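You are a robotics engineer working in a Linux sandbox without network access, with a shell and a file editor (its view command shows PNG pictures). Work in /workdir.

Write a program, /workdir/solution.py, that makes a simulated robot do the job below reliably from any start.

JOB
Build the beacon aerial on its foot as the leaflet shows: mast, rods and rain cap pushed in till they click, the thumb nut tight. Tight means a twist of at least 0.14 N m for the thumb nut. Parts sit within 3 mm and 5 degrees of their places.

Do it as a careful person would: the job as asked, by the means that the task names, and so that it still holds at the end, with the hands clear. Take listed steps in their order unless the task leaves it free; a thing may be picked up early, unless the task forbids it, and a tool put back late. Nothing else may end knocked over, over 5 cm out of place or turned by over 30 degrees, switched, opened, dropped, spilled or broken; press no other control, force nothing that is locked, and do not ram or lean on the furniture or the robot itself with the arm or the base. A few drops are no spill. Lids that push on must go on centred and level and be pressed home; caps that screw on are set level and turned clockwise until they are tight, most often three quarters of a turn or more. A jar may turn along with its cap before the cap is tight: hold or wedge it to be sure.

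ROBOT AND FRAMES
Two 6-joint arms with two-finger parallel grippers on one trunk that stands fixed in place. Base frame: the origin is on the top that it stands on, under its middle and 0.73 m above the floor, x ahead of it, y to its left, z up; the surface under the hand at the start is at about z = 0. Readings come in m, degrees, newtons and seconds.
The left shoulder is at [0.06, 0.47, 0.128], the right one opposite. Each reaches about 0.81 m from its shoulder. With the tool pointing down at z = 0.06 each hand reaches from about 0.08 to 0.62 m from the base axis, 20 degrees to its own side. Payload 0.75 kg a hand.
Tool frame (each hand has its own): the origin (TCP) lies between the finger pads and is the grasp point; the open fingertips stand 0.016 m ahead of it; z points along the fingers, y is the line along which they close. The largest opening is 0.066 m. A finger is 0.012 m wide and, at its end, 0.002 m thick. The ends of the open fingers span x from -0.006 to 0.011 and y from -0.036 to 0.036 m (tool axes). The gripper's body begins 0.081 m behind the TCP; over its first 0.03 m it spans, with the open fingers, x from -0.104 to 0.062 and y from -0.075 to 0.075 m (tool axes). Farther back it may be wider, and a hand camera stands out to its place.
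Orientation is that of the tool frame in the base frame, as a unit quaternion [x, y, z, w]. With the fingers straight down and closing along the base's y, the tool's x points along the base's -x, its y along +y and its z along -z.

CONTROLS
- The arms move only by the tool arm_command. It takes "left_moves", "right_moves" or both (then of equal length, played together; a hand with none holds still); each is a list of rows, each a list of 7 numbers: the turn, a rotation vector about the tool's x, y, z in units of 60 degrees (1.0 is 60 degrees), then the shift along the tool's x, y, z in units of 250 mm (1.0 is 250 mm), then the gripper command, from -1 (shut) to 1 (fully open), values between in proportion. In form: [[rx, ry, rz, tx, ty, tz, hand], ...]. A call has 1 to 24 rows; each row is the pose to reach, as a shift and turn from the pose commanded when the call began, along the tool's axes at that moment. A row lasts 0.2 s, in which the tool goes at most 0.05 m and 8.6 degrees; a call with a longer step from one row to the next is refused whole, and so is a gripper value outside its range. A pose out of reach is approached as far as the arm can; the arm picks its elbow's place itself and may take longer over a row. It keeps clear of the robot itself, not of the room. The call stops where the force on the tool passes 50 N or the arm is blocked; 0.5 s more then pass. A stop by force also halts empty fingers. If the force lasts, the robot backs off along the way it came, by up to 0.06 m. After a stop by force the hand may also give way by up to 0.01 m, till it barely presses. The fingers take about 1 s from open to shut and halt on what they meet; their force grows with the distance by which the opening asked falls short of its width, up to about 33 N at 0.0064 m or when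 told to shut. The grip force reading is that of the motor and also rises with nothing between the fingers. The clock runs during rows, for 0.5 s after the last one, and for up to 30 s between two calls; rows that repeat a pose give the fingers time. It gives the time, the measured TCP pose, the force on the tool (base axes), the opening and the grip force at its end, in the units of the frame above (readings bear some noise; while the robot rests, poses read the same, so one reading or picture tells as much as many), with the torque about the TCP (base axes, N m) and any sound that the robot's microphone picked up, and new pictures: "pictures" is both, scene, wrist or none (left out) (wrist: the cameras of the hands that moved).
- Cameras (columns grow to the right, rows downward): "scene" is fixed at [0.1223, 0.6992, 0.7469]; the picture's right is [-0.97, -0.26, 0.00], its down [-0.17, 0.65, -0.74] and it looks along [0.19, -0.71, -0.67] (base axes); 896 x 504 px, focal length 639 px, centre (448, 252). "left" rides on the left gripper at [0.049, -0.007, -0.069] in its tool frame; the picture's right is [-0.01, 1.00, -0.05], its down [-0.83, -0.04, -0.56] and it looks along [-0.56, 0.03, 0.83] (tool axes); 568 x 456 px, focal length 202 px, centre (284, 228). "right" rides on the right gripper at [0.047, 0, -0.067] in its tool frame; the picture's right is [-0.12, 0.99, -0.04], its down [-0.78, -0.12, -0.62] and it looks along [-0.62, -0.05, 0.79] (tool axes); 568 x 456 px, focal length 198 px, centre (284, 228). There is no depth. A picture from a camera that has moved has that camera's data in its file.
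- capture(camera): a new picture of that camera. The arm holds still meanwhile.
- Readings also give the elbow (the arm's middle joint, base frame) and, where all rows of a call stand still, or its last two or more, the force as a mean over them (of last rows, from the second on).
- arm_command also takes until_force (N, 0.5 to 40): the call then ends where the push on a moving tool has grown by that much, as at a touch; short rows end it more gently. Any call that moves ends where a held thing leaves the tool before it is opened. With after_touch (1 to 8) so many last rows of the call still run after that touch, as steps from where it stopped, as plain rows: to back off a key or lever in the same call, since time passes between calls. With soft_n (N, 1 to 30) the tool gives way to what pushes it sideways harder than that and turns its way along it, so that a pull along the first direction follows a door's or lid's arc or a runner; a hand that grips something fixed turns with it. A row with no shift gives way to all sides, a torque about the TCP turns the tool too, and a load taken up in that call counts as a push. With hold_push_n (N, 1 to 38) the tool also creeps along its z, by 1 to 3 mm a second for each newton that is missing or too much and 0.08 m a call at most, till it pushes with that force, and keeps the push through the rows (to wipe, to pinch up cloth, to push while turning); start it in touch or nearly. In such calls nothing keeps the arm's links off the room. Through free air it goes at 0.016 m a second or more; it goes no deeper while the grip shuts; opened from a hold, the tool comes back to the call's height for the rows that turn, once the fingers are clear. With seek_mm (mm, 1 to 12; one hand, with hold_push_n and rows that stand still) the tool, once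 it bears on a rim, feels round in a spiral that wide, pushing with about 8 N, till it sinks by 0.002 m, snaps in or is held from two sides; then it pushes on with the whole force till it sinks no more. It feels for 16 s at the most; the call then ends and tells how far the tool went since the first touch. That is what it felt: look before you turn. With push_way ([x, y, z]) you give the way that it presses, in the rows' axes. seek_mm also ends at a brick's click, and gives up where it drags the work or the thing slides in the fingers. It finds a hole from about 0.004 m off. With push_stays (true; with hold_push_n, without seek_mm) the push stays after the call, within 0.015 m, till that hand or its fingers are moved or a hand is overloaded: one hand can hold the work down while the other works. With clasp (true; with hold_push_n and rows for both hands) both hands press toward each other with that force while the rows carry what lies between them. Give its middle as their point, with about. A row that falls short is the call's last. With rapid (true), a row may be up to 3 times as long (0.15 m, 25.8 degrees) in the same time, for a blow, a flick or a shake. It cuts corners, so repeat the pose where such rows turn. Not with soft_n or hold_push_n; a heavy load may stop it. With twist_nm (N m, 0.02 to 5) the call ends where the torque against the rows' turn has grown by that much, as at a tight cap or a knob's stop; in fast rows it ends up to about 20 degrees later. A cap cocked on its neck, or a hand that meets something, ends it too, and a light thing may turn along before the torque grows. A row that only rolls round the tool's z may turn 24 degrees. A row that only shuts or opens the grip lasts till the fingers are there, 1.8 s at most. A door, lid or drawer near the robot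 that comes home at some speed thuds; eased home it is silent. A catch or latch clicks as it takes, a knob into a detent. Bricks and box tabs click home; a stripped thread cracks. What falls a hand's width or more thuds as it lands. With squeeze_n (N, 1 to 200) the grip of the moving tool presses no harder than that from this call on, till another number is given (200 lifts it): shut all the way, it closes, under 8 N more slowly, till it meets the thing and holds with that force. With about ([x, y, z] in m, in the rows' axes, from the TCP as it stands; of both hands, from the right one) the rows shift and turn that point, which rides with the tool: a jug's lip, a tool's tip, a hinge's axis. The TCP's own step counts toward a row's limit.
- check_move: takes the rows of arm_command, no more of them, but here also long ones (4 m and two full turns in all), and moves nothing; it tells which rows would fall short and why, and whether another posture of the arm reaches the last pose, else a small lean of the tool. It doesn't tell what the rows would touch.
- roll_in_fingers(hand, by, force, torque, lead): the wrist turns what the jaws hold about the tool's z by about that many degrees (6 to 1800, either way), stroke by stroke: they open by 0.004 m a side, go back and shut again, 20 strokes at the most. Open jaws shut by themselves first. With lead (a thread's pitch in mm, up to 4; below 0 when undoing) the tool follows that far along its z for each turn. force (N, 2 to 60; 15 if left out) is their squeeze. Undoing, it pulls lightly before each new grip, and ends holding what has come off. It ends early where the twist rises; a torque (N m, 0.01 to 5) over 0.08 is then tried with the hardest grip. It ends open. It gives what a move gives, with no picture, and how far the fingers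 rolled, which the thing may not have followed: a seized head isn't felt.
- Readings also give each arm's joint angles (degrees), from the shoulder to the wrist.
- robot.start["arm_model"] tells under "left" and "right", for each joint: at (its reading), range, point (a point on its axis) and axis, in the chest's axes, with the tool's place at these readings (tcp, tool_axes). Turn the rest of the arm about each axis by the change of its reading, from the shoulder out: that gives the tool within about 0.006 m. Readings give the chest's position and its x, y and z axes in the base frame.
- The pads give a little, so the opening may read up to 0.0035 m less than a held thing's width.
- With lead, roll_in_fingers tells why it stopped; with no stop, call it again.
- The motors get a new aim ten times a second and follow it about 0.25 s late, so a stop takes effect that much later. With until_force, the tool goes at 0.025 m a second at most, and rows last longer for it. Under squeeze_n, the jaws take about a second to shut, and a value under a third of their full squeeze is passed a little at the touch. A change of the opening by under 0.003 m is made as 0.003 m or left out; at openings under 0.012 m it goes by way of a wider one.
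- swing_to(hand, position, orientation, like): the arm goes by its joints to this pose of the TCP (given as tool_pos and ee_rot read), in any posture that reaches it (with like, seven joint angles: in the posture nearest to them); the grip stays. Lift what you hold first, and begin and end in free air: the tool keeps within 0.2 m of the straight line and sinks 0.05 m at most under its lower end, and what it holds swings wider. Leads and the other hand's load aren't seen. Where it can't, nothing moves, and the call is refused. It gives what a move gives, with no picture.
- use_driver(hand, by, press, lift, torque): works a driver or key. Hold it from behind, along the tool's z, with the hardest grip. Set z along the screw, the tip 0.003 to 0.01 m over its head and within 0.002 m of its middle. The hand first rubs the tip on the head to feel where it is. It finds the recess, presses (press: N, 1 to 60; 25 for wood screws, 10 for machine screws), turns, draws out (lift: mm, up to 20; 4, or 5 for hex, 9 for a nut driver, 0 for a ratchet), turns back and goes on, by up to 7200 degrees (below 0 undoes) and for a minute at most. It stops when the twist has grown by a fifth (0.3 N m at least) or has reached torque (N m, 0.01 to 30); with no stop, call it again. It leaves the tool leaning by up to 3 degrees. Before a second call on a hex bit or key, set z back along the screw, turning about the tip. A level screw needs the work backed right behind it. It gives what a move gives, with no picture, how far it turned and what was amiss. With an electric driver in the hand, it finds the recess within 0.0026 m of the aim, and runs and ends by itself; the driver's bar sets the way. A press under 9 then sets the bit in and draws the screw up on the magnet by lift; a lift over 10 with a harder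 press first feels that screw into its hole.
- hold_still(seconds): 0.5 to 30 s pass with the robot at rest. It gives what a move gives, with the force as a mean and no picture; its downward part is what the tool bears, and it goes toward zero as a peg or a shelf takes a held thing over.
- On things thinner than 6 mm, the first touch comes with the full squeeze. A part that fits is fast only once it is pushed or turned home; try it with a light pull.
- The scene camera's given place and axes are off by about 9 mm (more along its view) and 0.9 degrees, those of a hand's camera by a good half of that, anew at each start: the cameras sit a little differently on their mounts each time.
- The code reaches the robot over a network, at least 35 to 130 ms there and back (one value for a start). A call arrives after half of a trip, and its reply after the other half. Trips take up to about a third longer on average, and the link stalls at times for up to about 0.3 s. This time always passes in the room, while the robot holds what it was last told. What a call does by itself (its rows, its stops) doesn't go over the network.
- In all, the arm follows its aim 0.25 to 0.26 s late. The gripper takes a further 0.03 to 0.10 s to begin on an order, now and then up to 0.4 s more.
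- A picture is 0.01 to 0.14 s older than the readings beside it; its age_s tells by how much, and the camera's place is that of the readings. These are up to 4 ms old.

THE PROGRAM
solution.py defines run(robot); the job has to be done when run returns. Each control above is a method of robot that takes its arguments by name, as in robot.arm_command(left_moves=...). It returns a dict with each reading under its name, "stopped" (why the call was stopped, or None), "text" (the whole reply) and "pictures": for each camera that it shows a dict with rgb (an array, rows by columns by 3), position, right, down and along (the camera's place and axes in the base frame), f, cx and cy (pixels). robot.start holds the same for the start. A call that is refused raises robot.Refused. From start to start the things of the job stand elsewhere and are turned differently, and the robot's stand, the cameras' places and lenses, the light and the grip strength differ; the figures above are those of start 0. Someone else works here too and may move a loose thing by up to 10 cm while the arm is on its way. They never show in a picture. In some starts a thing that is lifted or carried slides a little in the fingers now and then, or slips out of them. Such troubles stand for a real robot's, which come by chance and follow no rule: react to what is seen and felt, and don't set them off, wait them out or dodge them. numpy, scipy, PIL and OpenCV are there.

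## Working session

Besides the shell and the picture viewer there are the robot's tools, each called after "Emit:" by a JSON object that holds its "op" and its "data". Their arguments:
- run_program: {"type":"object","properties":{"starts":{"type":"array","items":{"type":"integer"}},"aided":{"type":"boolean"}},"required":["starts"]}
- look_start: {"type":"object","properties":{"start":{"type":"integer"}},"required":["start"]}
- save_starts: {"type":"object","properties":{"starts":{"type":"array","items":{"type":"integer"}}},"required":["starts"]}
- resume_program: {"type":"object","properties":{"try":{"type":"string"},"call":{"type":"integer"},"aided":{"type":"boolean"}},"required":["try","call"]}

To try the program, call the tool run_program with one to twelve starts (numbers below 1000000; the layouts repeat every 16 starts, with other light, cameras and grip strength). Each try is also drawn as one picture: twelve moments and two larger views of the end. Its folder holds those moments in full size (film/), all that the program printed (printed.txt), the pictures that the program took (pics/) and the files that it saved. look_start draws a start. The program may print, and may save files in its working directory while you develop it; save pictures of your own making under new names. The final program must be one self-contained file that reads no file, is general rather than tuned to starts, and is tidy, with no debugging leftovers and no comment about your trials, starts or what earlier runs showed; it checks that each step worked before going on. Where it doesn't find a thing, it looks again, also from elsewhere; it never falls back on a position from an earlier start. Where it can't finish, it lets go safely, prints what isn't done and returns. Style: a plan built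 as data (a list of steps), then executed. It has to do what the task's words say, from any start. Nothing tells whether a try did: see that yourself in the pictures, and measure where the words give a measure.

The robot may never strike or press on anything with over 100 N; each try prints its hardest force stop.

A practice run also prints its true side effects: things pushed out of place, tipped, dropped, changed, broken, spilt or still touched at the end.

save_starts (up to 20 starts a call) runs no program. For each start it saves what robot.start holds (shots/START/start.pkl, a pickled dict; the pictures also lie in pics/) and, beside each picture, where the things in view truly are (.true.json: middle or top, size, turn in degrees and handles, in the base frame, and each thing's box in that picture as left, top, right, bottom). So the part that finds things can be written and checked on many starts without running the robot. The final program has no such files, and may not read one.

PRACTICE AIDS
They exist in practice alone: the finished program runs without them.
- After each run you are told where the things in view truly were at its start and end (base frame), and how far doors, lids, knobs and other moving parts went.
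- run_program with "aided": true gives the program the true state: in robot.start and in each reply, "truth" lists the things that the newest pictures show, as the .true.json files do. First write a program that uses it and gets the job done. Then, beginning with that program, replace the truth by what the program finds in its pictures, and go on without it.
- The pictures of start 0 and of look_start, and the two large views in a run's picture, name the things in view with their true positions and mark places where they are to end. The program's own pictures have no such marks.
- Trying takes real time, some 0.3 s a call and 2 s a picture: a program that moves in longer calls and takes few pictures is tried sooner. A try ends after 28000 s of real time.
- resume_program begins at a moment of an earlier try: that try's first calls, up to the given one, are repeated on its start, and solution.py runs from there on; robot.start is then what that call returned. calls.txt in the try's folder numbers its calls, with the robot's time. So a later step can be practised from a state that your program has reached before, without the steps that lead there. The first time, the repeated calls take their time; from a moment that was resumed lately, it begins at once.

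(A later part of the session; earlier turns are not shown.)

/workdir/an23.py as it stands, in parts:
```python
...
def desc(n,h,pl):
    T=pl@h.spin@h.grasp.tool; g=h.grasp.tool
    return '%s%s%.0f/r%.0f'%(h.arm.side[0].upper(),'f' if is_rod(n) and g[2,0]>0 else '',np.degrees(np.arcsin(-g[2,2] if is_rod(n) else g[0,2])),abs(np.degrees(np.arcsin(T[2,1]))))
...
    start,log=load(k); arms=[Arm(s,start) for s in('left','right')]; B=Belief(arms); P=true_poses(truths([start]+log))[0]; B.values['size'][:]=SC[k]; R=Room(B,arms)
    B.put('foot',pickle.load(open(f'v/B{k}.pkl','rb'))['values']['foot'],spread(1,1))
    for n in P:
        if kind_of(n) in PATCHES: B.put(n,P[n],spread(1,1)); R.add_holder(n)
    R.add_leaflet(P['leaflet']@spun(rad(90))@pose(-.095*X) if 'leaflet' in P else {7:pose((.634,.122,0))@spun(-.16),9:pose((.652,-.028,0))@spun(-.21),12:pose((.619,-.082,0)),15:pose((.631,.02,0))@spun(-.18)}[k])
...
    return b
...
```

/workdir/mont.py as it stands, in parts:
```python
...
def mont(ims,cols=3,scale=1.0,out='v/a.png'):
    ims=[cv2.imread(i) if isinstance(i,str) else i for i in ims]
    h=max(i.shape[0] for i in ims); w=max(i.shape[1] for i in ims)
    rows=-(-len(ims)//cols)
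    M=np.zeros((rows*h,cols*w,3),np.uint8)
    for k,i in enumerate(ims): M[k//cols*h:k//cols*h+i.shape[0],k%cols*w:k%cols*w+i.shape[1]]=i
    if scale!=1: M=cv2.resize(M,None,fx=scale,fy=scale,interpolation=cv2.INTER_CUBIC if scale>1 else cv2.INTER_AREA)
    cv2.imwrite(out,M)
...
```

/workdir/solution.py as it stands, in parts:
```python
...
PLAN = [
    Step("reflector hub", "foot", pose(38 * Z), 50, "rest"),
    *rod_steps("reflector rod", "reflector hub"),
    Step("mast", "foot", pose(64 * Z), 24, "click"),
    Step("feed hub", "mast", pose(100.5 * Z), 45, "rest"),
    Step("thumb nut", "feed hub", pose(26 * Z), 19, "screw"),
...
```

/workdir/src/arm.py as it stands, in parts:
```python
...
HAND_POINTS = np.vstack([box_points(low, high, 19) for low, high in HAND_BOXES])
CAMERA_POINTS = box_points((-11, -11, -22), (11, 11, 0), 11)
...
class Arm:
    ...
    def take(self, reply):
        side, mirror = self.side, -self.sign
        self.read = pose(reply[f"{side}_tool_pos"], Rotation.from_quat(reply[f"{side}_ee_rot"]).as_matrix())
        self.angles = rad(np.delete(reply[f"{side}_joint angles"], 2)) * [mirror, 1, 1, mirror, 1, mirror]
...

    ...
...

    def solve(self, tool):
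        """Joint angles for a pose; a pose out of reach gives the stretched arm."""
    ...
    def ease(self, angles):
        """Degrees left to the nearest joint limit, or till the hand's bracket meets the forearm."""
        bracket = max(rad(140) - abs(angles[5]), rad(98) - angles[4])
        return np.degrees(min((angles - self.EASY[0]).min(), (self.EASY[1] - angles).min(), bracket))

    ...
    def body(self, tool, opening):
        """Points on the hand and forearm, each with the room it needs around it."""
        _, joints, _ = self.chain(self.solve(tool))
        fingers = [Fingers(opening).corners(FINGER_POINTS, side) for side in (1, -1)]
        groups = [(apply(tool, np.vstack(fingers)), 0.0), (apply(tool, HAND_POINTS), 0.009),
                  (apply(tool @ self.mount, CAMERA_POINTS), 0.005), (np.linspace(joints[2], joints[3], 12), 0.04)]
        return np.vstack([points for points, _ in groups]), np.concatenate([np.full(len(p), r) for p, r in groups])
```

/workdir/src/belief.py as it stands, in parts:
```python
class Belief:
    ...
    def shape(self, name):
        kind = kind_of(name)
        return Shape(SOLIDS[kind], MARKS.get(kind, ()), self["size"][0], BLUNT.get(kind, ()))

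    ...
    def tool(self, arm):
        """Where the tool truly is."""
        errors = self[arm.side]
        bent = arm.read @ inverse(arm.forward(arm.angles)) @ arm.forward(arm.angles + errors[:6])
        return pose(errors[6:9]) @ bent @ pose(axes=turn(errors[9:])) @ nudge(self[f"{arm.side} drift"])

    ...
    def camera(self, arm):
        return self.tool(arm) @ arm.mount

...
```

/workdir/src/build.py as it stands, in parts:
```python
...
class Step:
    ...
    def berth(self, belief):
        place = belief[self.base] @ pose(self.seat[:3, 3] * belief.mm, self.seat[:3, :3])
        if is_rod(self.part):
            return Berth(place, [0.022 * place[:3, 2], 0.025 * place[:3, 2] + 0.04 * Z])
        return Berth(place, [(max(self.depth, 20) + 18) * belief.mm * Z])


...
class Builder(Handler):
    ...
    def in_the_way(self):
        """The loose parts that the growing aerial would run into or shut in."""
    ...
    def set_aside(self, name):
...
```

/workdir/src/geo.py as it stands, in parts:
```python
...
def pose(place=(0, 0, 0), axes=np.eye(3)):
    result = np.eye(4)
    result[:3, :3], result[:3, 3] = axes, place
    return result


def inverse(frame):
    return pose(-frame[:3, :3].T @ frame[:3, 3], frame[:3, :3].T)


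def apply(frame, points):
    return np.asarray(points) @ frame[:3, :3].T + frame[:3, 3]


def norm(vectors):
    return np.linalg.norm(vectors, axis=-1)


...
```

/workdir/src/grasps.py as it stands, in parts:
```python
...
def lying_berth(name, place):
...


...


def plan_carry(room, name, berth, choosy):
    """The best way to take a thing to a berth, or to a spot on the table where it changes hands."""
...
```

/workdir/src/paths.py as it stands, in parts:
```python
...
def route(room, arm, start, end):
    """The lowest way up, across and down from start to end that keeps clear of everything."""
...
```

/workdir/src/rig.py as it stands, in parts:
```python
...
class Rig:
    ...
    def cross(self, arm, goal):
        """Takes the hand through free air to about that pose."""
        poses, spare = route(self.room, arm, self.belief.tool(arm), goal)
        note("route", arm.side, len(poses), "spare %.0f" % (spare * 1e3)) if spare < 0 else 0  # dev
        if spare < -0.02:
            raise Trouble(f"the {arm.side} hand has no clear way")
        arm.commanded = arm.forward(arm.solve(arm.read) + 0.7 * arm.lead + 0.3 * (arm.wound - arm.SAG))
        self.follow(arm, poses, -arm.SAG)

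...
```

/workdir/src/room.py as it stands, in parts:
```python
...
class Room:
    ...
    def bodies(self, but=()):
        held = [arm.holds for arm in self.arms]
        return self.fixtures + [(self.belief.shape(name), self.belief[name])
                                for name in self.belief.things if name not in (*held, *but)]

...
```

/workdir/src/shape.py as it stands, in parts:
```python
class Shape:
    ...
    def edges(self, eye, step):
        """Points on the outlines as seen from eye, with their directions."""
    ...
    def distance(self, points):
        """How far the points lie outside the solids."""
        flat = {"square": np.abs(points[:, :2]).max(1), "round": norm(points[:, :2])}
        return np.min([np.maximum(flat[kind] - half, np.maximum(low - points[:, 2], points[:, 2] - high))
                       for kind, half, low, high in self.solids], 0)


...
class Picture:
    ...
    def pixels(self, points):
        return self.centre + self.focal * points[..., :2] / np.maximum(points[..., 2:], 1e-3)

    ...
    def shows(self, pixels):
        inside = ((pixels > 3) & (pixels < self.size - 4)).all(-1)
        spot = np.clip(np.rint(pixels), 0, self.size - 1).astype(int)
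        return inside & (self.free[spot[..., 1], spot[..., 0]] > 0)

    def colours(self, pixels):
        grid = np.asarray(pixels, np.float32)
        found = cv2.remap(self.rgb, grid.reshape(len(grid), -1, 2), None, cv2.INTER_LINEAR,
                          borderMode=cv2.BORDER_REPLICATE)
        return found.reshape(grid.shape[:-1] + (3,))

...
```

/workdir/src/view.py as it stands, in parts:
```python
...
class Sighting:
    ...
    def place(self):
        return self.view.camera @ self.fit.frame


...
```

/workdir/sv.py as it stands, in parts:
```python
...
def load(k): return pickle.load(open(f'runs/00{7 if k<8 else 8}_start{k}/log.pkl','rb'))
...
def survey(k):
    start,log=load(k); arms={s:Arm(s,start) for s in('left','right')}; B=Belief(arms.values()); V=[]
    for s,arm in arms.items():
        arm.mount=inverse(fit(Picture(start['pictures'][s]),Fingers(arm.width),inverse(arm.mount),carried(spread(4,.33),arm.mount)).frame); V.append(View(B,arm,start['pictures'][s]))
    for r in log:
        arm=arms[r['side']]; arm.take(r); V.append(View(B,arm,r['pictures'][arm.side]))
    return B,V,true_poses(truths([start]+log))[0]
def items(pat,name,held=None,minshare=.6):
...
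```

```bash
                raise Trouble(f"the fingers missed the {step.part}")

        self.come_to(step, hold, 0)
        at, twist_nm = 0, 0
        for _ in range(int(1.6 * 360 * step.short * belief.mm / PITCH / (last - first)) + 2):
            grip(at, first)
            lead = arm.lead
            stroke = [tool(angle, 0.0005 + PITCH * (angle - first) / 360) for angle in sweep_angles(first, last)]
            if self.follow(arm, stroke, lead, may_stop=["torque"], twist_nm=0.13)["stopped"]:
                twist_nm = self.wring(arm, step.berth(belief).place)
            note("stroke", "roll %.0f" % np.degrees(arm.angles[5]), "w %.1f" % (arm.width * 1e3), arm.force, twist_nm, truth_of("thumb nut"))  # dev
            self.set_fingers(arm, hold.grasp.opening)
            at = min(range(first, last + 30), key=lambda angle: norm(belief.angles(arm, tool(angle)) - arm.angles))
            if twist_nm > TIGHT_TWIST:
                break
        self.withdraw(hold, 0.03)
        self.sight_seated(step, arm)
        return twist_nm > TIGHT_TWIST

    def wring(self, arm, axis):
        """Turns the gripped nut on in small steps till it takes the twist aimed at. Returns the most that it took."""
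        about, most = inverse(self.belief.tool(arm)) @ axis, 0
        for _ in range(25):
            twists = []
            for degrees in (1.2, 0):
                self.play(arm, [arm.commanded @ about @ spun(-rad(degrees)) @ inverse(about)])
                twists.append(-arm.torque @ arm.read[:3, 2])
            most = max(most, np.mean(twists))
            note("wring %.2f %.2f" % tuple(twists), "roll %.1f" % np.degrees(arm.angles[5]))  # dev
            if most > AIMED_TWIST:
                break
        return most

    def mount(self, step):
        """Does what is left of a step, and checks it."""
        if not self.is_within(step, step.depth - 3):
            self.insert(step, self.fetch(step.part, step.berth(self.belief)))
        if not self.is_within(step, step.depth - 3):
            raise Trouble(f"the {step.part} has not stayed in")
        if step.finish == "screw":
            checkpoint(self, 100)  # dev
            fast = self.tighten(step)
        else:
            if not (self.clicked if step.finish == "click" else self.is_within(step, 2.5)):
                self.press_home(step)
            fast = self.clicked or step.finish == "rest"
        if not (fast and self.is_within(step, 3)):
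            raise Trouble(f"the {step.part} is not home")

    def free_hands(self):
        """After trouble: notes what has been lost, and puts down what is still held."""
        for arm in self.arms:
            name = arm.holds
            if not name:
                self.set_fingers(arm, min(max(arm.opening, arm.width + 0.019), OPEN))
                continue
            self.set_fingers(arm, 0)
            step = next(step for step in PLAN if step.part == name)
            if arm.width < 0.004:
                self.let_go(0.02)
                self.locate(name, self.belief[name][:3, 3])
            elif self.is_within(step, step.depth - 3):
                self.let_go(0.06)
            else:
                self.put_away()

    def persist(self, action, subject):
        """Tries an action till it goes through without trouble. Tells whether it did."""
        for attempt in range(6):
            try:
                if attempt:
                    self.free_hands()
                action(subject)
                return True
            except Trouble as trouble:
                print(f"Trouble: {trouble}.")
                note("TROUBLE", trouble); checkpoint(self, 200 + _n[0])  # dev
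        return False

    def build(self, done):
        """Goes through the plan, and adds each step that has worked to done."""
        if not done:  # dev
            self.take_stock()
            checkpoint(self, 99)  # dev
            for name in self.in_the_way():
                self.persist(self.set_aside, name)
        for step in PLAN[len(done):]:
            checkpoint(self, len(done))  # dev
            self.clicked = False
            if not self.persist(self.mount, step):
                break
            done.append(step)

    def stand_back(self):
        self.persist(lambda arms: self.free_hands(), self.arms)
        for arm in self.arms:
            self.persist(self.park, arm)


def run(robot):
    builder, done = Builder(robot), []
    try:
        builder.build(done)
    except Trouble as trouble:
        print(f"Trouble: {trouble}.")
    builder.stand_back()
    left = [step.part for step in PLAN[len(done):]]
    print(f"Not done: {', '.join(left)}." if left else "The aerial is built.")
E
python3 - <<'E'
s=open('/workdir/src/geo.py').read()
s=s.replace("from copy import copy\n","from copy import copy, deepcopy\n").replace("from itertools","from functools import partial\nfrom itertools")
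open('/workdir/src/geo.py','w').write(s)

s=open('/workdir/src/arm.py').read()
s=s.replace("OPEN = 0.066\n","OPEN = 0.066\nSTALL_LAG = 0.05\n")
s=s.replace('''        self.width, self.force = reply[f"{side}_width"], np.array(reply[f"{side}_wrist_force"])
''','''        self.width, self.torque = reply[f"{side}_width"], np.array(reply[f"{side}_torque"])
        self.force = np.array(reply[f"{side}_wrist_force"])  # dev
''')
s=s.replace('''    def unstrained(self):
        """The command under which the arm would rest where it is."""
        return self.forward(self.solve(self.read) - self.SAG)
''','''    @property
    def lead(self):
        """How far each joint's command is ahead of its reading."""
        return wrap(self.solve(self.commanded) - self.solve(self.read))
''')
s=s.replace('''    def solve(self, tool):''','''    def give(self, tool, way):
        """How far the tool gives way for each newton with which it pushes that way."""
        levers = self.rates(self.solve(tool))[:3].T @ (way @ tool[:3, :3])
        return levers ** 2 @ (1 / self.STIFFNESS)

    def solve(self, tool):''')
open('/workdir/src/arm.py','w').write(s)

s=open('/workdir/src/belief.py').read()
s=s.replace('''        else:
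            level = pose([*place[:2, 3], REST_HEIGHTS.get(name, 0) * self.mm]) @ spun(np.arctan2(place[1, 0], place[0, 0]))
            self.put(name, level, spread([30, 30, 0.2], [1.5, 1.5, 10] if name == "mast" else [0.1, 0.1, 10]))
''','''        else:
            self.stand(name, place, REST_HEIGHTS.get(name, 0), 30)
            self.loosen(name, spread([0, 0, 4], [1.5, 1.5, 0]) * (name == "mast"))
''').replace('''    def adopt(self''','''    def stand(self, name, place, height, slack):
        """Takes a thing to stand level at that height, within about slack of a place, both in mm."""
        level = pose([*place[:2, 3], height * self.mm]) @ spun(np.arctan2(place[1, 0], place[0, 0]))
        self.put(name, level, spread([slack, slack, 0.2], [0.1, 0.1, min(2 * slack, 10)]))

    def adopt(self''')
open('/workdir/src/belief.py','w').write(s)

s=open('/workdir/src/grasps.py').read()
s=s.replace('''        return min(self.width + 0.019, OPEN)
''','''        return min(self.width + 0.019, OPEN)

    def fits(self, width):
        return -0.005 < width - self.width < 0.003
''')
s=s.replace('''GRIP_HEIGHTS = {''','''MIDDLE = np.array([0.3, 0, 0])
AERIAL_ROOM = 0.26
GRIP_HEIGHTS = {''')
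a=s.index('def grasps(name, mm):'); b=s.index('@dataclass\nclass Berth')
s=s[:a]+'''def grasps_across(along, width):
    """Grasps of a lying rod from above."""
    return [Grasp(pose(along * Z, turn(Y * rad(90 + lean))) @ spun(rad(flip)) @ pose((-0.003, 0, -depth / 1000)),
                  width, -abs(lean - 15) / 40 - flip / 300 - (depth - 8) / 25)
            for flip, lean, depth in product((0, 180), (-10, 2, 15, 28), (8, 12.5))]


def grasps_on_end(height, width, merits):
    """Grasps of a standing thing, leaning so that the camera is low and sees under it."""
    return [Grasp(pose(height * Z, DOWN @ turn(-Y * rad(lean))) @ pose((-0.0035, 0, -0.015)), width, merit)
            for lean, merit in merits.items()]


def grasps(name, mm):
    """The grasps by which a thing is carried."""
    width = 2 * max(half for _, half, _, _ in SOLIDS[kind_of(name)]) * mm
    if is_rod(name):
        return grasps_across(31 * mm, width)
    merits = {0: 0, 5: -0.3, 10: -0.7, 15: -1.2} if name == "thumb nut" else {0: -0.9, 15: -0.4, 30: 0, 42: -0.1}
    return grasps_on_end(GRIP_HEIGHTS[name] * mm, width, merits)


def bearings(name, mm):
    """The grasps in which the fingers bear on a shoulder of the thing, so that they cannot slide."""
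    if is_rod(name):
        return grasps_across(47 * mm, 8 * mm)
    height, width = {"mast": (101, 14), "rain cap": (32, 0)}.get(name, (13, 50))
    return grasps_on_end(height * mm, width * mm, {0: 0, 8: -0.2, 16: -0.6})


'''+s[b:]
s=s.replace('''    return Berth(place, [Z * (0.1 if name == "mast" else 0.055)])''','''    rise = 0.1 if name == "mast" else 0.055
    return Berth(place, [0.008 * Z, rise / 2 * Z, rise * Z])''')
s=s.replace('''def holds(room, name, choices, berth):
    """The holds that will do at a berth, best first, for (arm, grasp) choices."""
    found = (best_hold(room, arm, name, grasp, berth) for arm, grasp in choices)
''','''def holds(room, name, berth, choices=None):
    """The holds that will do at a berth, best first, by the grasps for carrying unless others are given."""
    choices = product(room.arms, choices or grasps(name, room.belief.mm))
    found = (best_hold(room, arm, name, grasp, berth) for arm, grasp in choices)
''')
s=s.replace("gaps, heights = room.clearance(arm, tools, grasp.opening)","gaps, heights = room.clearance(arm, tools, grasp.opening, but=[name])")
s=s.replace("centres = centres[(distances(bodies, centres) > 0.045)",'centres = centres[(distances(bodies, centres) > (0.095 if name == "mast" else 0.045))')
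a=s.index('def plan_carry')
s=s[:a]+'''def both_ends(room, name, berth):
    choices = grasps(name, room.belief.mm)
    return [holds(room, name, end, choices) for end in (lying_berth(name, room.belief[name]), berth)]


def plan_carry(room, name, berth, choosy):
    """The best way to take a thing to a berth, or to a spot on the table where it changes hands."""
    takes, gives = both_ends(room, name, berth)
    options = [Carry(take.merit_with(give), take, give) for take, give in product(takes, gives)
               if take.arm is give.arm and take.grasp is give.grasp]
    if takes and gives and not any(option.merit > 2 * gives[0].merit - 0.8 or not choosy for option in options):
        options += islice(relays(room, name, takes, gives, free_spots(room, name, (0.2, 0, 0), 0)), 20)
    return max(options, key=lambda option: option.merit, default=None)


def plan_aside(room, name, berth):
    """The best way to put a thing clear of the aerial, if possible where it can go straight to its berth later."""
    takes, gives = both_ends(room, name, berth)
    for ends in (gives, takes):
        spots = free_spots(room, name, room.belief[name][:3, 3], AERIAL_ROOM)
        options = list(islice(relays(room, name, takes, ends, spots), 12))
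        if options:
            return max(options, key=lambda option: option.merit)
    return None


def sweep_angles(start, end):
    return np.linspace(start, end, int(abs(end - start) / 8) + 2)[1:]


def plan_stroke(room, name, berth):
    """The hold that turns a nut farthest, and the clockwise degrees from it at which a stroke begins and ends."""
    def end(hold, sign):
        angle, before = 0, hold.roll
        while True:
            tool = berth.place @ hold.spin @ spun(-rad(angle + 8 * sign)) @ hold.grasp.tool
            angles = hold.arm.solve(tool)
            if hold.arm.ease(angles) < 0 or abs(angles[5]) > rad(148) or abs(angles[5] - before) > 1:
                return angle
            if room.clearance(hold.arm, [tool], hold.grasp.opening, but=[name])[0] < 0.001:
                return angle
            angle, before = angle + 8 * sign, angles[5]

    strokes = [(hold, end(hold, -1), end(hold, 1)) for hold in holds(room, name, berth)]
    return max(strokes, key=lambda stroke: stroke[2] - stroke[1] + 60 * stroke[0].merit)
'''
open('/workdir/src/grasps.py','w').write(s)
s=open('/workdir/src/room.py').read()
s=s.replace("def clearance(self, arm, tools, opening, carrying=False):","def clearance(self, arm, tools, opening, carrying=False, but=()):").replace("bodies = self.bodies() +","bodies = self.bodies(but) +")
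open('/workdir/src/room.py','w').write(s)

s=open('/workdir/mk.py').read()
s=s.replace("rig build","rig handle build").replace("open('solution.py','w')","""else: s=''.join(l for l in s.splitlines(True) if not l.rstrip().endswith('# dev'))
open('solution.py','w')""")
open('/workdir/mk.py','w').write(s)
s=open('/workdir/dbg.py').read()
a=s.index('_fit, _last'); b=s.index('_track = Rig.track')
s=s[:a]+'''_last = [None]
def report(b, tag, step):
    d = b.offset(step); note(tag, step.part, d[:3, 3] * 1e3, np.degrees(turn_vector(d @ nearest_spin(step.part, d, np.eye(4)))))
def truth_of(name): return [(t['yaw'], t['foot_top_z'][0]) for t in _truth[0] if t['name'] == name]
'''+s[b:]
s=s.replace("not in ('robot', 'arms', 'belief', 'room', 'views')}","not in ('robot', 'arms', 'belief', 'room', 'views', 'hold')}\n    rest['hold'] = b.hold and (b.arms.index(b.hold.arm), b.hold.grasp.__dict__, b.hold.spin)")
s=s.replace("[(make(Shape, d), f)","[(make(Shape, dict(d, blunt=[])), f)")
s=s.replace("    for a in b.arms: old = a.read;","    h = s['rest'].get('hold'); b.hold = h and Hold(b.arms[h[0]], make(Grasp, h[1]), h[2], 0, 0)\n    for a in b.arms: old = a.read;")
s=s.replace("        pickle.dump(_moves, open('moves.pkl', 'wb'))","        if len(_moves) % 20 == 0: pickle.dump(_moves, open('moves.pkl', 'wb'))")
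open('/workdir/dbg.py','w').write(s)
E
cat > d1.py <<'E'
def run(robot):
    if STATE: b,i0=restore(robot,STATE); i0=b.__dict__.get('at',i0)
    else: b=Builder(robot); i0=None
    try:
        if i0 is None: b.take_stock(); b.at=-1; checkpoint(b,99); i0=-1
        if i0<0:
            way=b.in_the_way(); note('ASIDE',way)
            for name in way: b.persist(b.set_aside,name)
        for i in range(max(i0,0),13):
            if i!=i0: b.clicked=False
            b.at=i; checkpoint(b,i)
            if not b.persist(b.mount,PLAN[i]): note('FAILED',i); break
        else: note('ALL DONE'); b.at=13; checkpoint(b,13)
    except Trouble as t: note('FAILED',t)
    b.stand_back()
E
python3 - <<'E'
s=open('/workdir/src/build.py').read()
s=s.replace('''        if not done:  # dev
            self.take_stock()
            checkpoint(self, 99)  # dev
            for name in self.in_the_way():
                self.persist(self.set_aside, name)
        for step in PLAN[len(done):]:
            checkpoint(self, len(done))  # dev
''','''        self.take_stock()
        for name in self.in_the_way():
            self.persist(self.set_aside, name)
        for step in PLAN:
''')
open('/workdir/src/build.py','w').write(s)
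E
cat > an23.py <<'E'
exec(open('sv.py').read()); exec(''.join(open(f'src/{n}.py').read() for n in('rig','handle','build')))
import time
def desc(n,h,pl):
    T=pl@h.spin@h.grasp.tool; g=h.grasp.tool
    return '%s%s%.0f/r%.0f'%(h.arm.side[0].upper(),'f' if is_rod(n) and g[2,0]>0 else '',np.degrees(np.arcsin(-g[2,2] if is_rod(n) else g[0,2])),abs(np.degrees(np.arcsin(T[2,1]))))
def world(k):
    start,log=load(k); arms=[Arm(s,start) for s in('left','right')]; B=Belief(arms); P=true_poses(truths([start]+log))[0]; B.values['size'][:]=SC[k]; R=Room(B,arms)
    B.put('foot',pickle.load(open(f'v/B{k}.pkl','rb'))['values']['foot'],spread(1,1))
    for n in P:
        if kind_of(n) in PATCHES: B.put(n,P[n],spread(1,1)); R.add_holder(n)
    R.add_leaflet(P['leaflet']@spun(rad(90))@pose(-.095*X) if 'leaflet' in P else {7:pose((.634,.122,0))@spun(-.16),9:pose((.652,-.028,0))@spun(-.21),12:pose((.619,-.082,0)),15:pose((.631,.02,0))@spun(-.18)}[k])
    b=Builder.__new__(Builder); b.arms,b.belief,b.room=arms,B,R
    return b
if __name__=='__main__':
  for k in map(int,sys.argv[1:]):
    b=world(k); B,R=b.belief,b.room; t0=time.time(); print(k,end=' ')
    def relay(n,c): B.values[n]=c.spot; print('aside',n,c.spot[:2,3],'%.1f'%-c.merit,end=' '); return True
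    b.relay=relay; way=b.in_the_way(); print(way,end=' ')
    for n in way: b.set_aside(n)
    for st in PLAN:
        n=st.part; be=st.berth(B); o=plan_carry(R,n,be,True)
        if o is None: print('|',n,'FAIL',end=' ')
        else:
            m=o.merit
            if o.spot is not None: B.values[n]=o.spot; o=plan_carry(R,n,be,False); print('|>',end=''); assert o.spot is None
            h,g=o.take,o.give; a=pose(lying_berth(n,B[n]).shifts[-1])@B[n]@h.spin@h.grasp.tool; h.arm.holds=n; B.values[n]=inverse(h.grasp.tool); h.arm.width=h.grasp.width
            rt,sp=route(R,h.arm,a,pose(be.shifts[-1])@be.place@g.spin@g.grasp.tool); h.arm.holds=None
            print('|',desc(n,g,be.place),'%.1f'%-m,*(['ROUTE%.0f'%(sp*1e3)] if sp<0 else []),end='')
        B.values[n]=be.place
        if st.finish=='screw': h,f,l=plan_stroke(R,n,be); print(' S',desc(n,h,be.place),f,l,end='')
        elif not holds(R,n,lying_berth(n,be.place@pose(.005*Z)),bearings(n,B.mm)): print(' NOPRESS',end='')
    print(' %.0fs'%(time.time()-t0),flush=True)
E
(python3 an23.py 0 1 2 3 4 5 6 7 > /tmp/a 2>&1 & python3 an23.py 8 9 10 11 12 13 14 15 > /tmp/b 2>&1; wait); cat /tmp/a /tmp/b
```

```text
0 ['thumb nut', 'rain cap'] aside thumb nut [ 0.45 -0.17] 4.2 aside rain cap [ 0.12 -0.17] 0.8 | L30/r0 0.4| L15/r15 0.7| L15/r0 0.5| L2/r0 1.4| L15/r0 0.3| R30/r0 0.1| L42/r0 0.7|>| L0/r0 1.4 S L0/r0 -256 16| R15/r45 1.6| R15/r0 0.7| R15/r15 0.6|>| L15/r0 2.5 ROUTE-7| R30/r0 0.4 80s
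1 ['mast', 'rain cap'] aside mast [0.15 0.13] 0.8 aside rain cap [0.27 0.18] 1.2 | R30/r0 0.5| L15/r15 0.9| L15/r30 1.2|>| R15/r0 1.7| L15/r15 0.5| R30/r0 0.1| R30/r0 0.3| R5/r0 1.5 S R0/r0 -24 264| R15/r15 0.9| R15/r0 0.8| R15/r0 0.5| R2/r15 1.7| L42/r0 0.7 23s
2 ['feed hub'] aside feed hub [0.47 0.4 ] 0.8 | L30/r0 0.7| L15/r15 0.8| L15/r15 0.6|>| R15/r30 3.1| L15/r0 0.4| R30/r0 0.1| L30/r0 0.2|>| R5/r0 2.0 S R5/r0 -144 128| R15/r15 0.9| R15/r0 0.7| R15/r0 0.5|>| L15/r15 2.1| L42/r0 0.8 53s
3 ['rain cap'] aside rain cap [ 0.12 -0.17] 0.8 | L30/r0 0.5| L15/r15 0.9| L15/r0 0.6|>| R15/r15 1.8| L15/r0 0.3| R30/r0 0.3| R30/r0 0.7| L5/r0 1.5 S L5/r0 -136 136| R15/r30 1.6| R15/r0 0.9| R15/r15 0.7|>| L15/r0 2.3| R30/r0 0.5 53s
4 [] | R30/r0 0.3 ROUTE-2| L15/r15 0.8| L15/r0 0.5| L15/r0 0.6| L15/r0 0.3| L30/r0 0.1| R42/r0 1.2| L0/r0 1.2 S L0/r0 -256 32| L15/r15 1.8| R15/r15 0.8| R15/r15 0.9|>| L2/r0 2.8 ROUTE-19| R42/r0 0.7 73s
5 ['mast', 'rain cap'] aside mast [ 0.12 -0.12] 0.7 aside rain cap [0.12 0.15] 0.8 | L30/r0 0.5| L15/r15 2.0| L15/r15 0.7|>| R15/r15 1.6| L15/r0 0.3| L30/r0 0.1| R30/r0 0.4| L10/r0 2.6 S L10/r0 -88 72| R15/r45 1.6| R15/r0 1.2| R15/r30 0.9|>| L15/r15 1.7| R30/r0 0.4 ROUTE-0 21s
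6 ['rain cap'] aside rain cap [0.12 0.23] 0.9 | R30/r0 0.5| L15/r0 0.8| L15/r15 0.8|>| R15/r0 1.5| L15/r0 0.3| R30/r0 0.3| R30/r0 0.3| R0/r0 1.1 ROUTE-6 S R0/r0 -256 16| R15/r15 0.8| R15/r0 0.9| R15/r0 0.5|>| L15/r15 2.9| L30/r0 0.5 54s
7 ['thumb nut', 'rain cap'] aside thumb nut [0.12 0.13] 4.1 aside rain cap [ 0.12 -0.15] 0.7 | L30/r0 0.3| L15/r0 0.9| L15/r15 1.0|>| R15/r0 1.6| L15/r0 0.3| R30/r0 0.2| R30/r0 0.5| R15/r0 3.2 ROUTE-10 S R15/r0 -64 80| R15/r30 1.0| R15/r15 1.5| R15/r15 0.7|>| L15/r15 1.7| L30/r0 0.4 NOPRESS 20s
8 ['mast'] aside mast [0.12 0.2 ] 1.1 | R30/r0 0.9| L15/r0 0.7|>| R15/r0 1.9| R15/r0 1.0| L15/r15 0.4| L30/r0 0.3| R30/r0 0.6| R0/r0 0.7 S R0/r0 -256 32| R15/r0 0.7| R15/r0 0.8| R15/r0 0.6| R15/r15 0.8| R30/r0 0.7 20s
9 ['thumb nut', 'rain cap'] aside thumb nut [0.12 0.  ] 0.9 aside rain cap [0.17 0.08] 0.8 | R30/r0 0.3| L15/r0 1.2|>| R15/r15 2.0|>| R15/r15 1.6| L15/r30 0.8| R30/r0 0.2| R30/r0 0.4| R0/r0 0.8 S R0/r0 -32 256| R2/r0 1.7| R15/r30 1.4| R15/r0 0.6| R-10/r0 2.3| R30/r0 0.5 ROUTE-12 20s
10 ['mast', 'rain cap'] aside mast [0.17 0.13] 0.7 aside rain cap [ 0.47 -0.4 ] 0.8 | R30/r0 0.2| L15/r0 0.9| L15/r45 1.9| R15/r0 0.9| R15/r0 0.5| R30/r0 0.1| L42/r0 0.7| R0/r0 0.9 S R0/r0 -264 32| dipole rod 1 FAIL | dipole rod 2 FAIL | R15/r0 1.0| R2/r0 1.3| R30/r0 0.4 30s
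11 ['thumb nut'] aside thumb nut [ 0.45 -0.35] 0.8 | R30/r0 0.4| L15/r0 0.8| L15/r30 1.6|>| R15/r0 1.9| L15/r15 0.4| R30/r0 0.2| L30/r0 0.7| R0/r0 0.8 S R0/r0 -256 32| R15/r15 0.7| R15/r15 1.2| R15/r0 0.6| R-10/r0 2.2| R30/r0 0.5 79s
12 ['mast'] aside mast [ 0.47 -0.45] 0.8 | L30/r0 0.4| L15/r15 0.8| L15/r15 0.7|>| R15/r0 1.5| L15/r0 0.3| R30/r0 0.2 NOPRESS| L30/r0 0.3| R15/r0 3.6 S R15/r0 -64 64| R15/r30 1.2| R15/r15 1.1| R15/r15 0.6|>| L15/r15 1.9| R30/r0 0.5 NOPRESS 19s
13 [] | L30/r0 0.3| L15/r15 0.8| L15/r15 0.7| L-10/r0 2.2| L15/r0 0.3| R30/r0 0.2| L30/r0 0.2| R10/r0 2.3 ROUTE-15 S R10/r0 -104 88| R15/r30 1.1| R15/r0 0.9| R15/r0 0.6|>| L15/r15 2.8| R30/r0 0.4 47s
14 [] | L30/r0 0.2| L15/r0 0.8| L15/r30 1.2|>| R15/r0 1.5 ROUTE-2| L15/r0 0.6| R30/r0 0.2| R30/r0 0.3|>| R0/r0 1.4 S R0/r0 -24 264| R15/r15 0.7| R15/r15 1.0| R15/r0 0.5| R-10/r0 2.4| L30/r0 0.8 ROUTE-6 147s
15 [] | L30/r0 0.3| L15/r0 0.8| L15/r30 1.3|>| R15/r15 1.8| L15/r15 0.5| R30/r0 0.2| L30/r0 1.0|>| R0/r0 1.4 S R0/r0 -264 8| R15/r15 1.1| R15/r30 1.6| R15/r0 0.6|>| L15/r15 2.6 ROUTE-17| R30/r0 0.5 102s
```

```bash
cd /workdir && cat > an32.py <<'E'
__name__='x'; exec(open('an23.py').read())
def worst(R,arm,tool,opening,carrying=False,but=()):
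    pts,room=arm.body(tool,opening); lab=['finger']*84+['hand']*len(HAND_POINTS)+['cam']*len(CAMERA_POINTS)+['fore']*12
    if carrying: l=apply(tool@R.belief[arm.holds],R.belief.shape(arm.holds).edges(X,.006)[0]); pts=np.vstack([pts,l]); room=np.pad(room,(0,len(l))); lab+=['load']*len(l)
    names=['pole','baseL','baseR','block','leaflet']+[n for n in R.belief.things if n!=arm.holds and n not in but]
    out=[(round(float((s.distance(apply(inverse(f),pts))-room).min()*1e3)),n,lab[(s.distance(apply(inverse(f),pts))-room).argmin()]) for n,(s,f) in zip(names,R.bodies(but))]
    return min(out)
for k in map(int,sys.argv[1:]):
    b=world(k); B,R=b.belief,b.room; print('==',k)
    def relay(n,c):
        print('aside',n,B[n][:2,3],c.spot[:2,3],desc(n,c.take,B[n]),'%.1f %.1f'%(c.take.merit,c.give.merit),worst(R,c.take.arm,B[n]@c.take.spin@c.take.grasp.tool,c.take.grasp.opening,but=[n])); B.values[n]=c.spot; return True
    b.relay=relay
    for n in b.in_the_way(): b.set_aside(n)
    for st in PLAN:
        n=st.part; be=st.berth(B); t0=time.time(); o=plan_carry(R,n,be,True); t0=time.time()-t0
        if t0>5: print(n,'time %.0f'%t0)
        if o is None: print(n,'FAIL',[len(x) for x in both_ends(R,n,be)],B[n][:3,3])
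        else:
            if o.spot is not None: B.values[n]=o.spot; o=plan_carry(R,n,be,False)
            h,g=o.take,o.give; a=pose(lying_berth(n,B[n]).shifts[-1])@B[n]@h.spin@h.grasp.tool; h.arm.holds=n; B.values[n]=inverse(h.grasp.tool); h.arm.width=h.grasp.width
            rt,sp=route(R,h.arm,a,pose(be.shifts[-1])@be.place@g.spin@g.grasp.tool)
            if sp<0:
                W=[worst(R,h.arm,t,h.arm.width,True) for t in rt]; i=W.index(min(W)); E=[h.arm.ease(h.arm.solve(t)) for t in rt]; j=np.argmin(E)
                print(n,'spare %.0f'%(sp*1e3),W[i],i,len(rt),'ends',W[0],W[-1],'ease %.0f'%E[j],j,np.degrees(h.arm.solve(rt[j])).round(),'zmax %.2f'%max(t[2,3] for t in rt))
            h.arm.holds=None
        B.values[n]=be.place
E
(python3 an32.py 0 4 7 9 > /tmp/a 2>&1 & python3 an32.py 10 13 15 2 > /tmp/b 2>&1; wait); cat /tmp/a /tmp/b
```

```text
== 0
aside thumb nut [ 0.34 -0.02] [ 0.45 -0.17] R0/r0 -0.2 -0.0 (11, 'foot', 'hand')
aside rain cap [ 0.24 -0.03] [ 0.12 -0.17] R30/r0 -0.1 -0.1 (20, 'foot', 'finger')
reflector rod 3 time 12
dipole rod 4 time 53
dipole rod 4 spare -7 (-5, 'dipole rod 2', 'hand') 0 31 ends (-5, 'dipole rod 2', 'hand') (21, 'feed hub', 'load') ease -3 8 [-76.  26.  41.  10. 124.  33.] zmax 0.30
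== 4
reflector hub spare -2 (19, 'foot', 'load') 10 11 ends (26, 'pole', 'fore') (19, 'foot', 'load') ease 6 6 [ 74.  41.  34. -17.  80.  35.] zmax 0.22
dipole rod 4 time 63
dipole rod 4 spare -19 (9, 'thumb nut', 'load') 24 27 ends (14, 'dipole rod 2', 'cam') (21, 'feed hub', 'load') ease -0 4 [-83.  42.  28.   0. 114.   7.] zmax 0.23
== 7
aside thumb nut [0.46 0.03] [0.12 0.13] L10/r0 -0.9 -0.7 (16, 'foot', 'finger')
aside rain cap [0.25 0.03] [ 0.12 -0.15] L30/r0 -0.1 -0.1 (24, 'foot', 'finger')
thumb nut spare -10 (18, 'mast', 'load') 12 13 ends (45, 'pole', 'fore') (18, 'mast', 'load') ease -0 5 [ 83.  38.  28.   2. 100.  -6.] zmax 0.26
dipole rod 4 time 8
== 9
aside thumb nut [ 0.41 -0.04] [0.12 0.  ] R0/r0 -0.2 -0.0 (23, 'foot', 'finger')
aside rain cap [ 0.5  -0.04] [0.17 0.08] R30/r0 -0.1 -0.1 (31, 'foot', 'cam')
rain cap spare -12 (15, 'pole', 'hand') 0 19 ends (15, 'pole', 'hand') (18, 'mast', 'load') ease -0 7 [ 85.  31.  28. -19.  97.  33.] zmax 0.35
== 10
aside mast [ 0.38 -0.24] [0.17 0.13] R30/r0 -0.1 -0.0 (58, 'dipole rod 1', 'finger')
aside rain cap [ 0.22 -0.15] [ 0.47 -0.4 ] R30/r0 -0.2 -0.1 (16, 'dipole rod 1', 'finger')
reflector rod 2 time 21
dipole rod 1 FAIL [0, 24] [ 0.17 -0.23  0.02]
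dipole rod 2 FAIL [0, 16] [ 0.17 -0.27  0.02]
== 13
thumb nut spare -15 (13, 'pole', 'hand') 0 9 ends (13, 'pole', 'hand') (18, 'mast', 'load') ease 15 8 [63. 30. 43. -1. 96.  5.] zmax 0.24
dipole rod 4 time 35
== 15
reflector rod 3 time 14
dipole rod 4 time 70
dipole rod 4 spare -17 (11, 'pole', 'hand') 0 25 ends (11, 'pole', 'hand') (21, 'feed hub', 'load') ease 2 4 [-83.  34.  43.   2. 119.   8.] zmax 0.22
== 2
aside feed hub [0.51 0.06] [0.47 0.4 ] L30/r0 -0.2 -0.1 (40, 'mast', 'hand')
dipole rod 4 time 37
```

```bash
cd /workdir && cat > an33.py <<'E'
exec(open('sv.py').read())
G=np.stack(np.meshgrid(np.arange(.75,-.1,-.004),np.arange(.8,-.85,-.004),[0],indexing='ij'),-1)[:,:,0]; ims=[]
for k in range(16):
    B,V,P=survey(k); B.values.update({n:v for n,v in pickle.load(open(f'v/B{k}.pkl','rb'))['values'].items() if v.ndim==1})
    best=np.full(G.shape[:2],9.); im=np.zeros(G.shape,np.float32)
    for v in V[2:]:
        px=v.pixels(G); d=np.where(v.picture.shows(px)&(apply(inverse(v.camera),G)[...,2]>.02),norm(G-v.camera[:3,3]),9); m=d<best; im[m]=(v.picture.colours(px)/v.wood*[170,150,135])[m]; best[m]=d[m]
    im=np.ascontiguousarray(np.clip(im,0,255).astype(np.uint8)[:,:,::-1]); c=lambda x,y:(int((.8-y)/.004),int((.75-x)/.004))
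    cv2.rectangle(im,c(.1,.45),c(.475,-.45),(0,255,0),1); cv2.putText(im,str(k),(3,14),0,.5,(0,255,255)); ims.append(im)
mont(ims,4)
E
rm -f v/a.png; python3 an33.py
```

```text
(no output)
```

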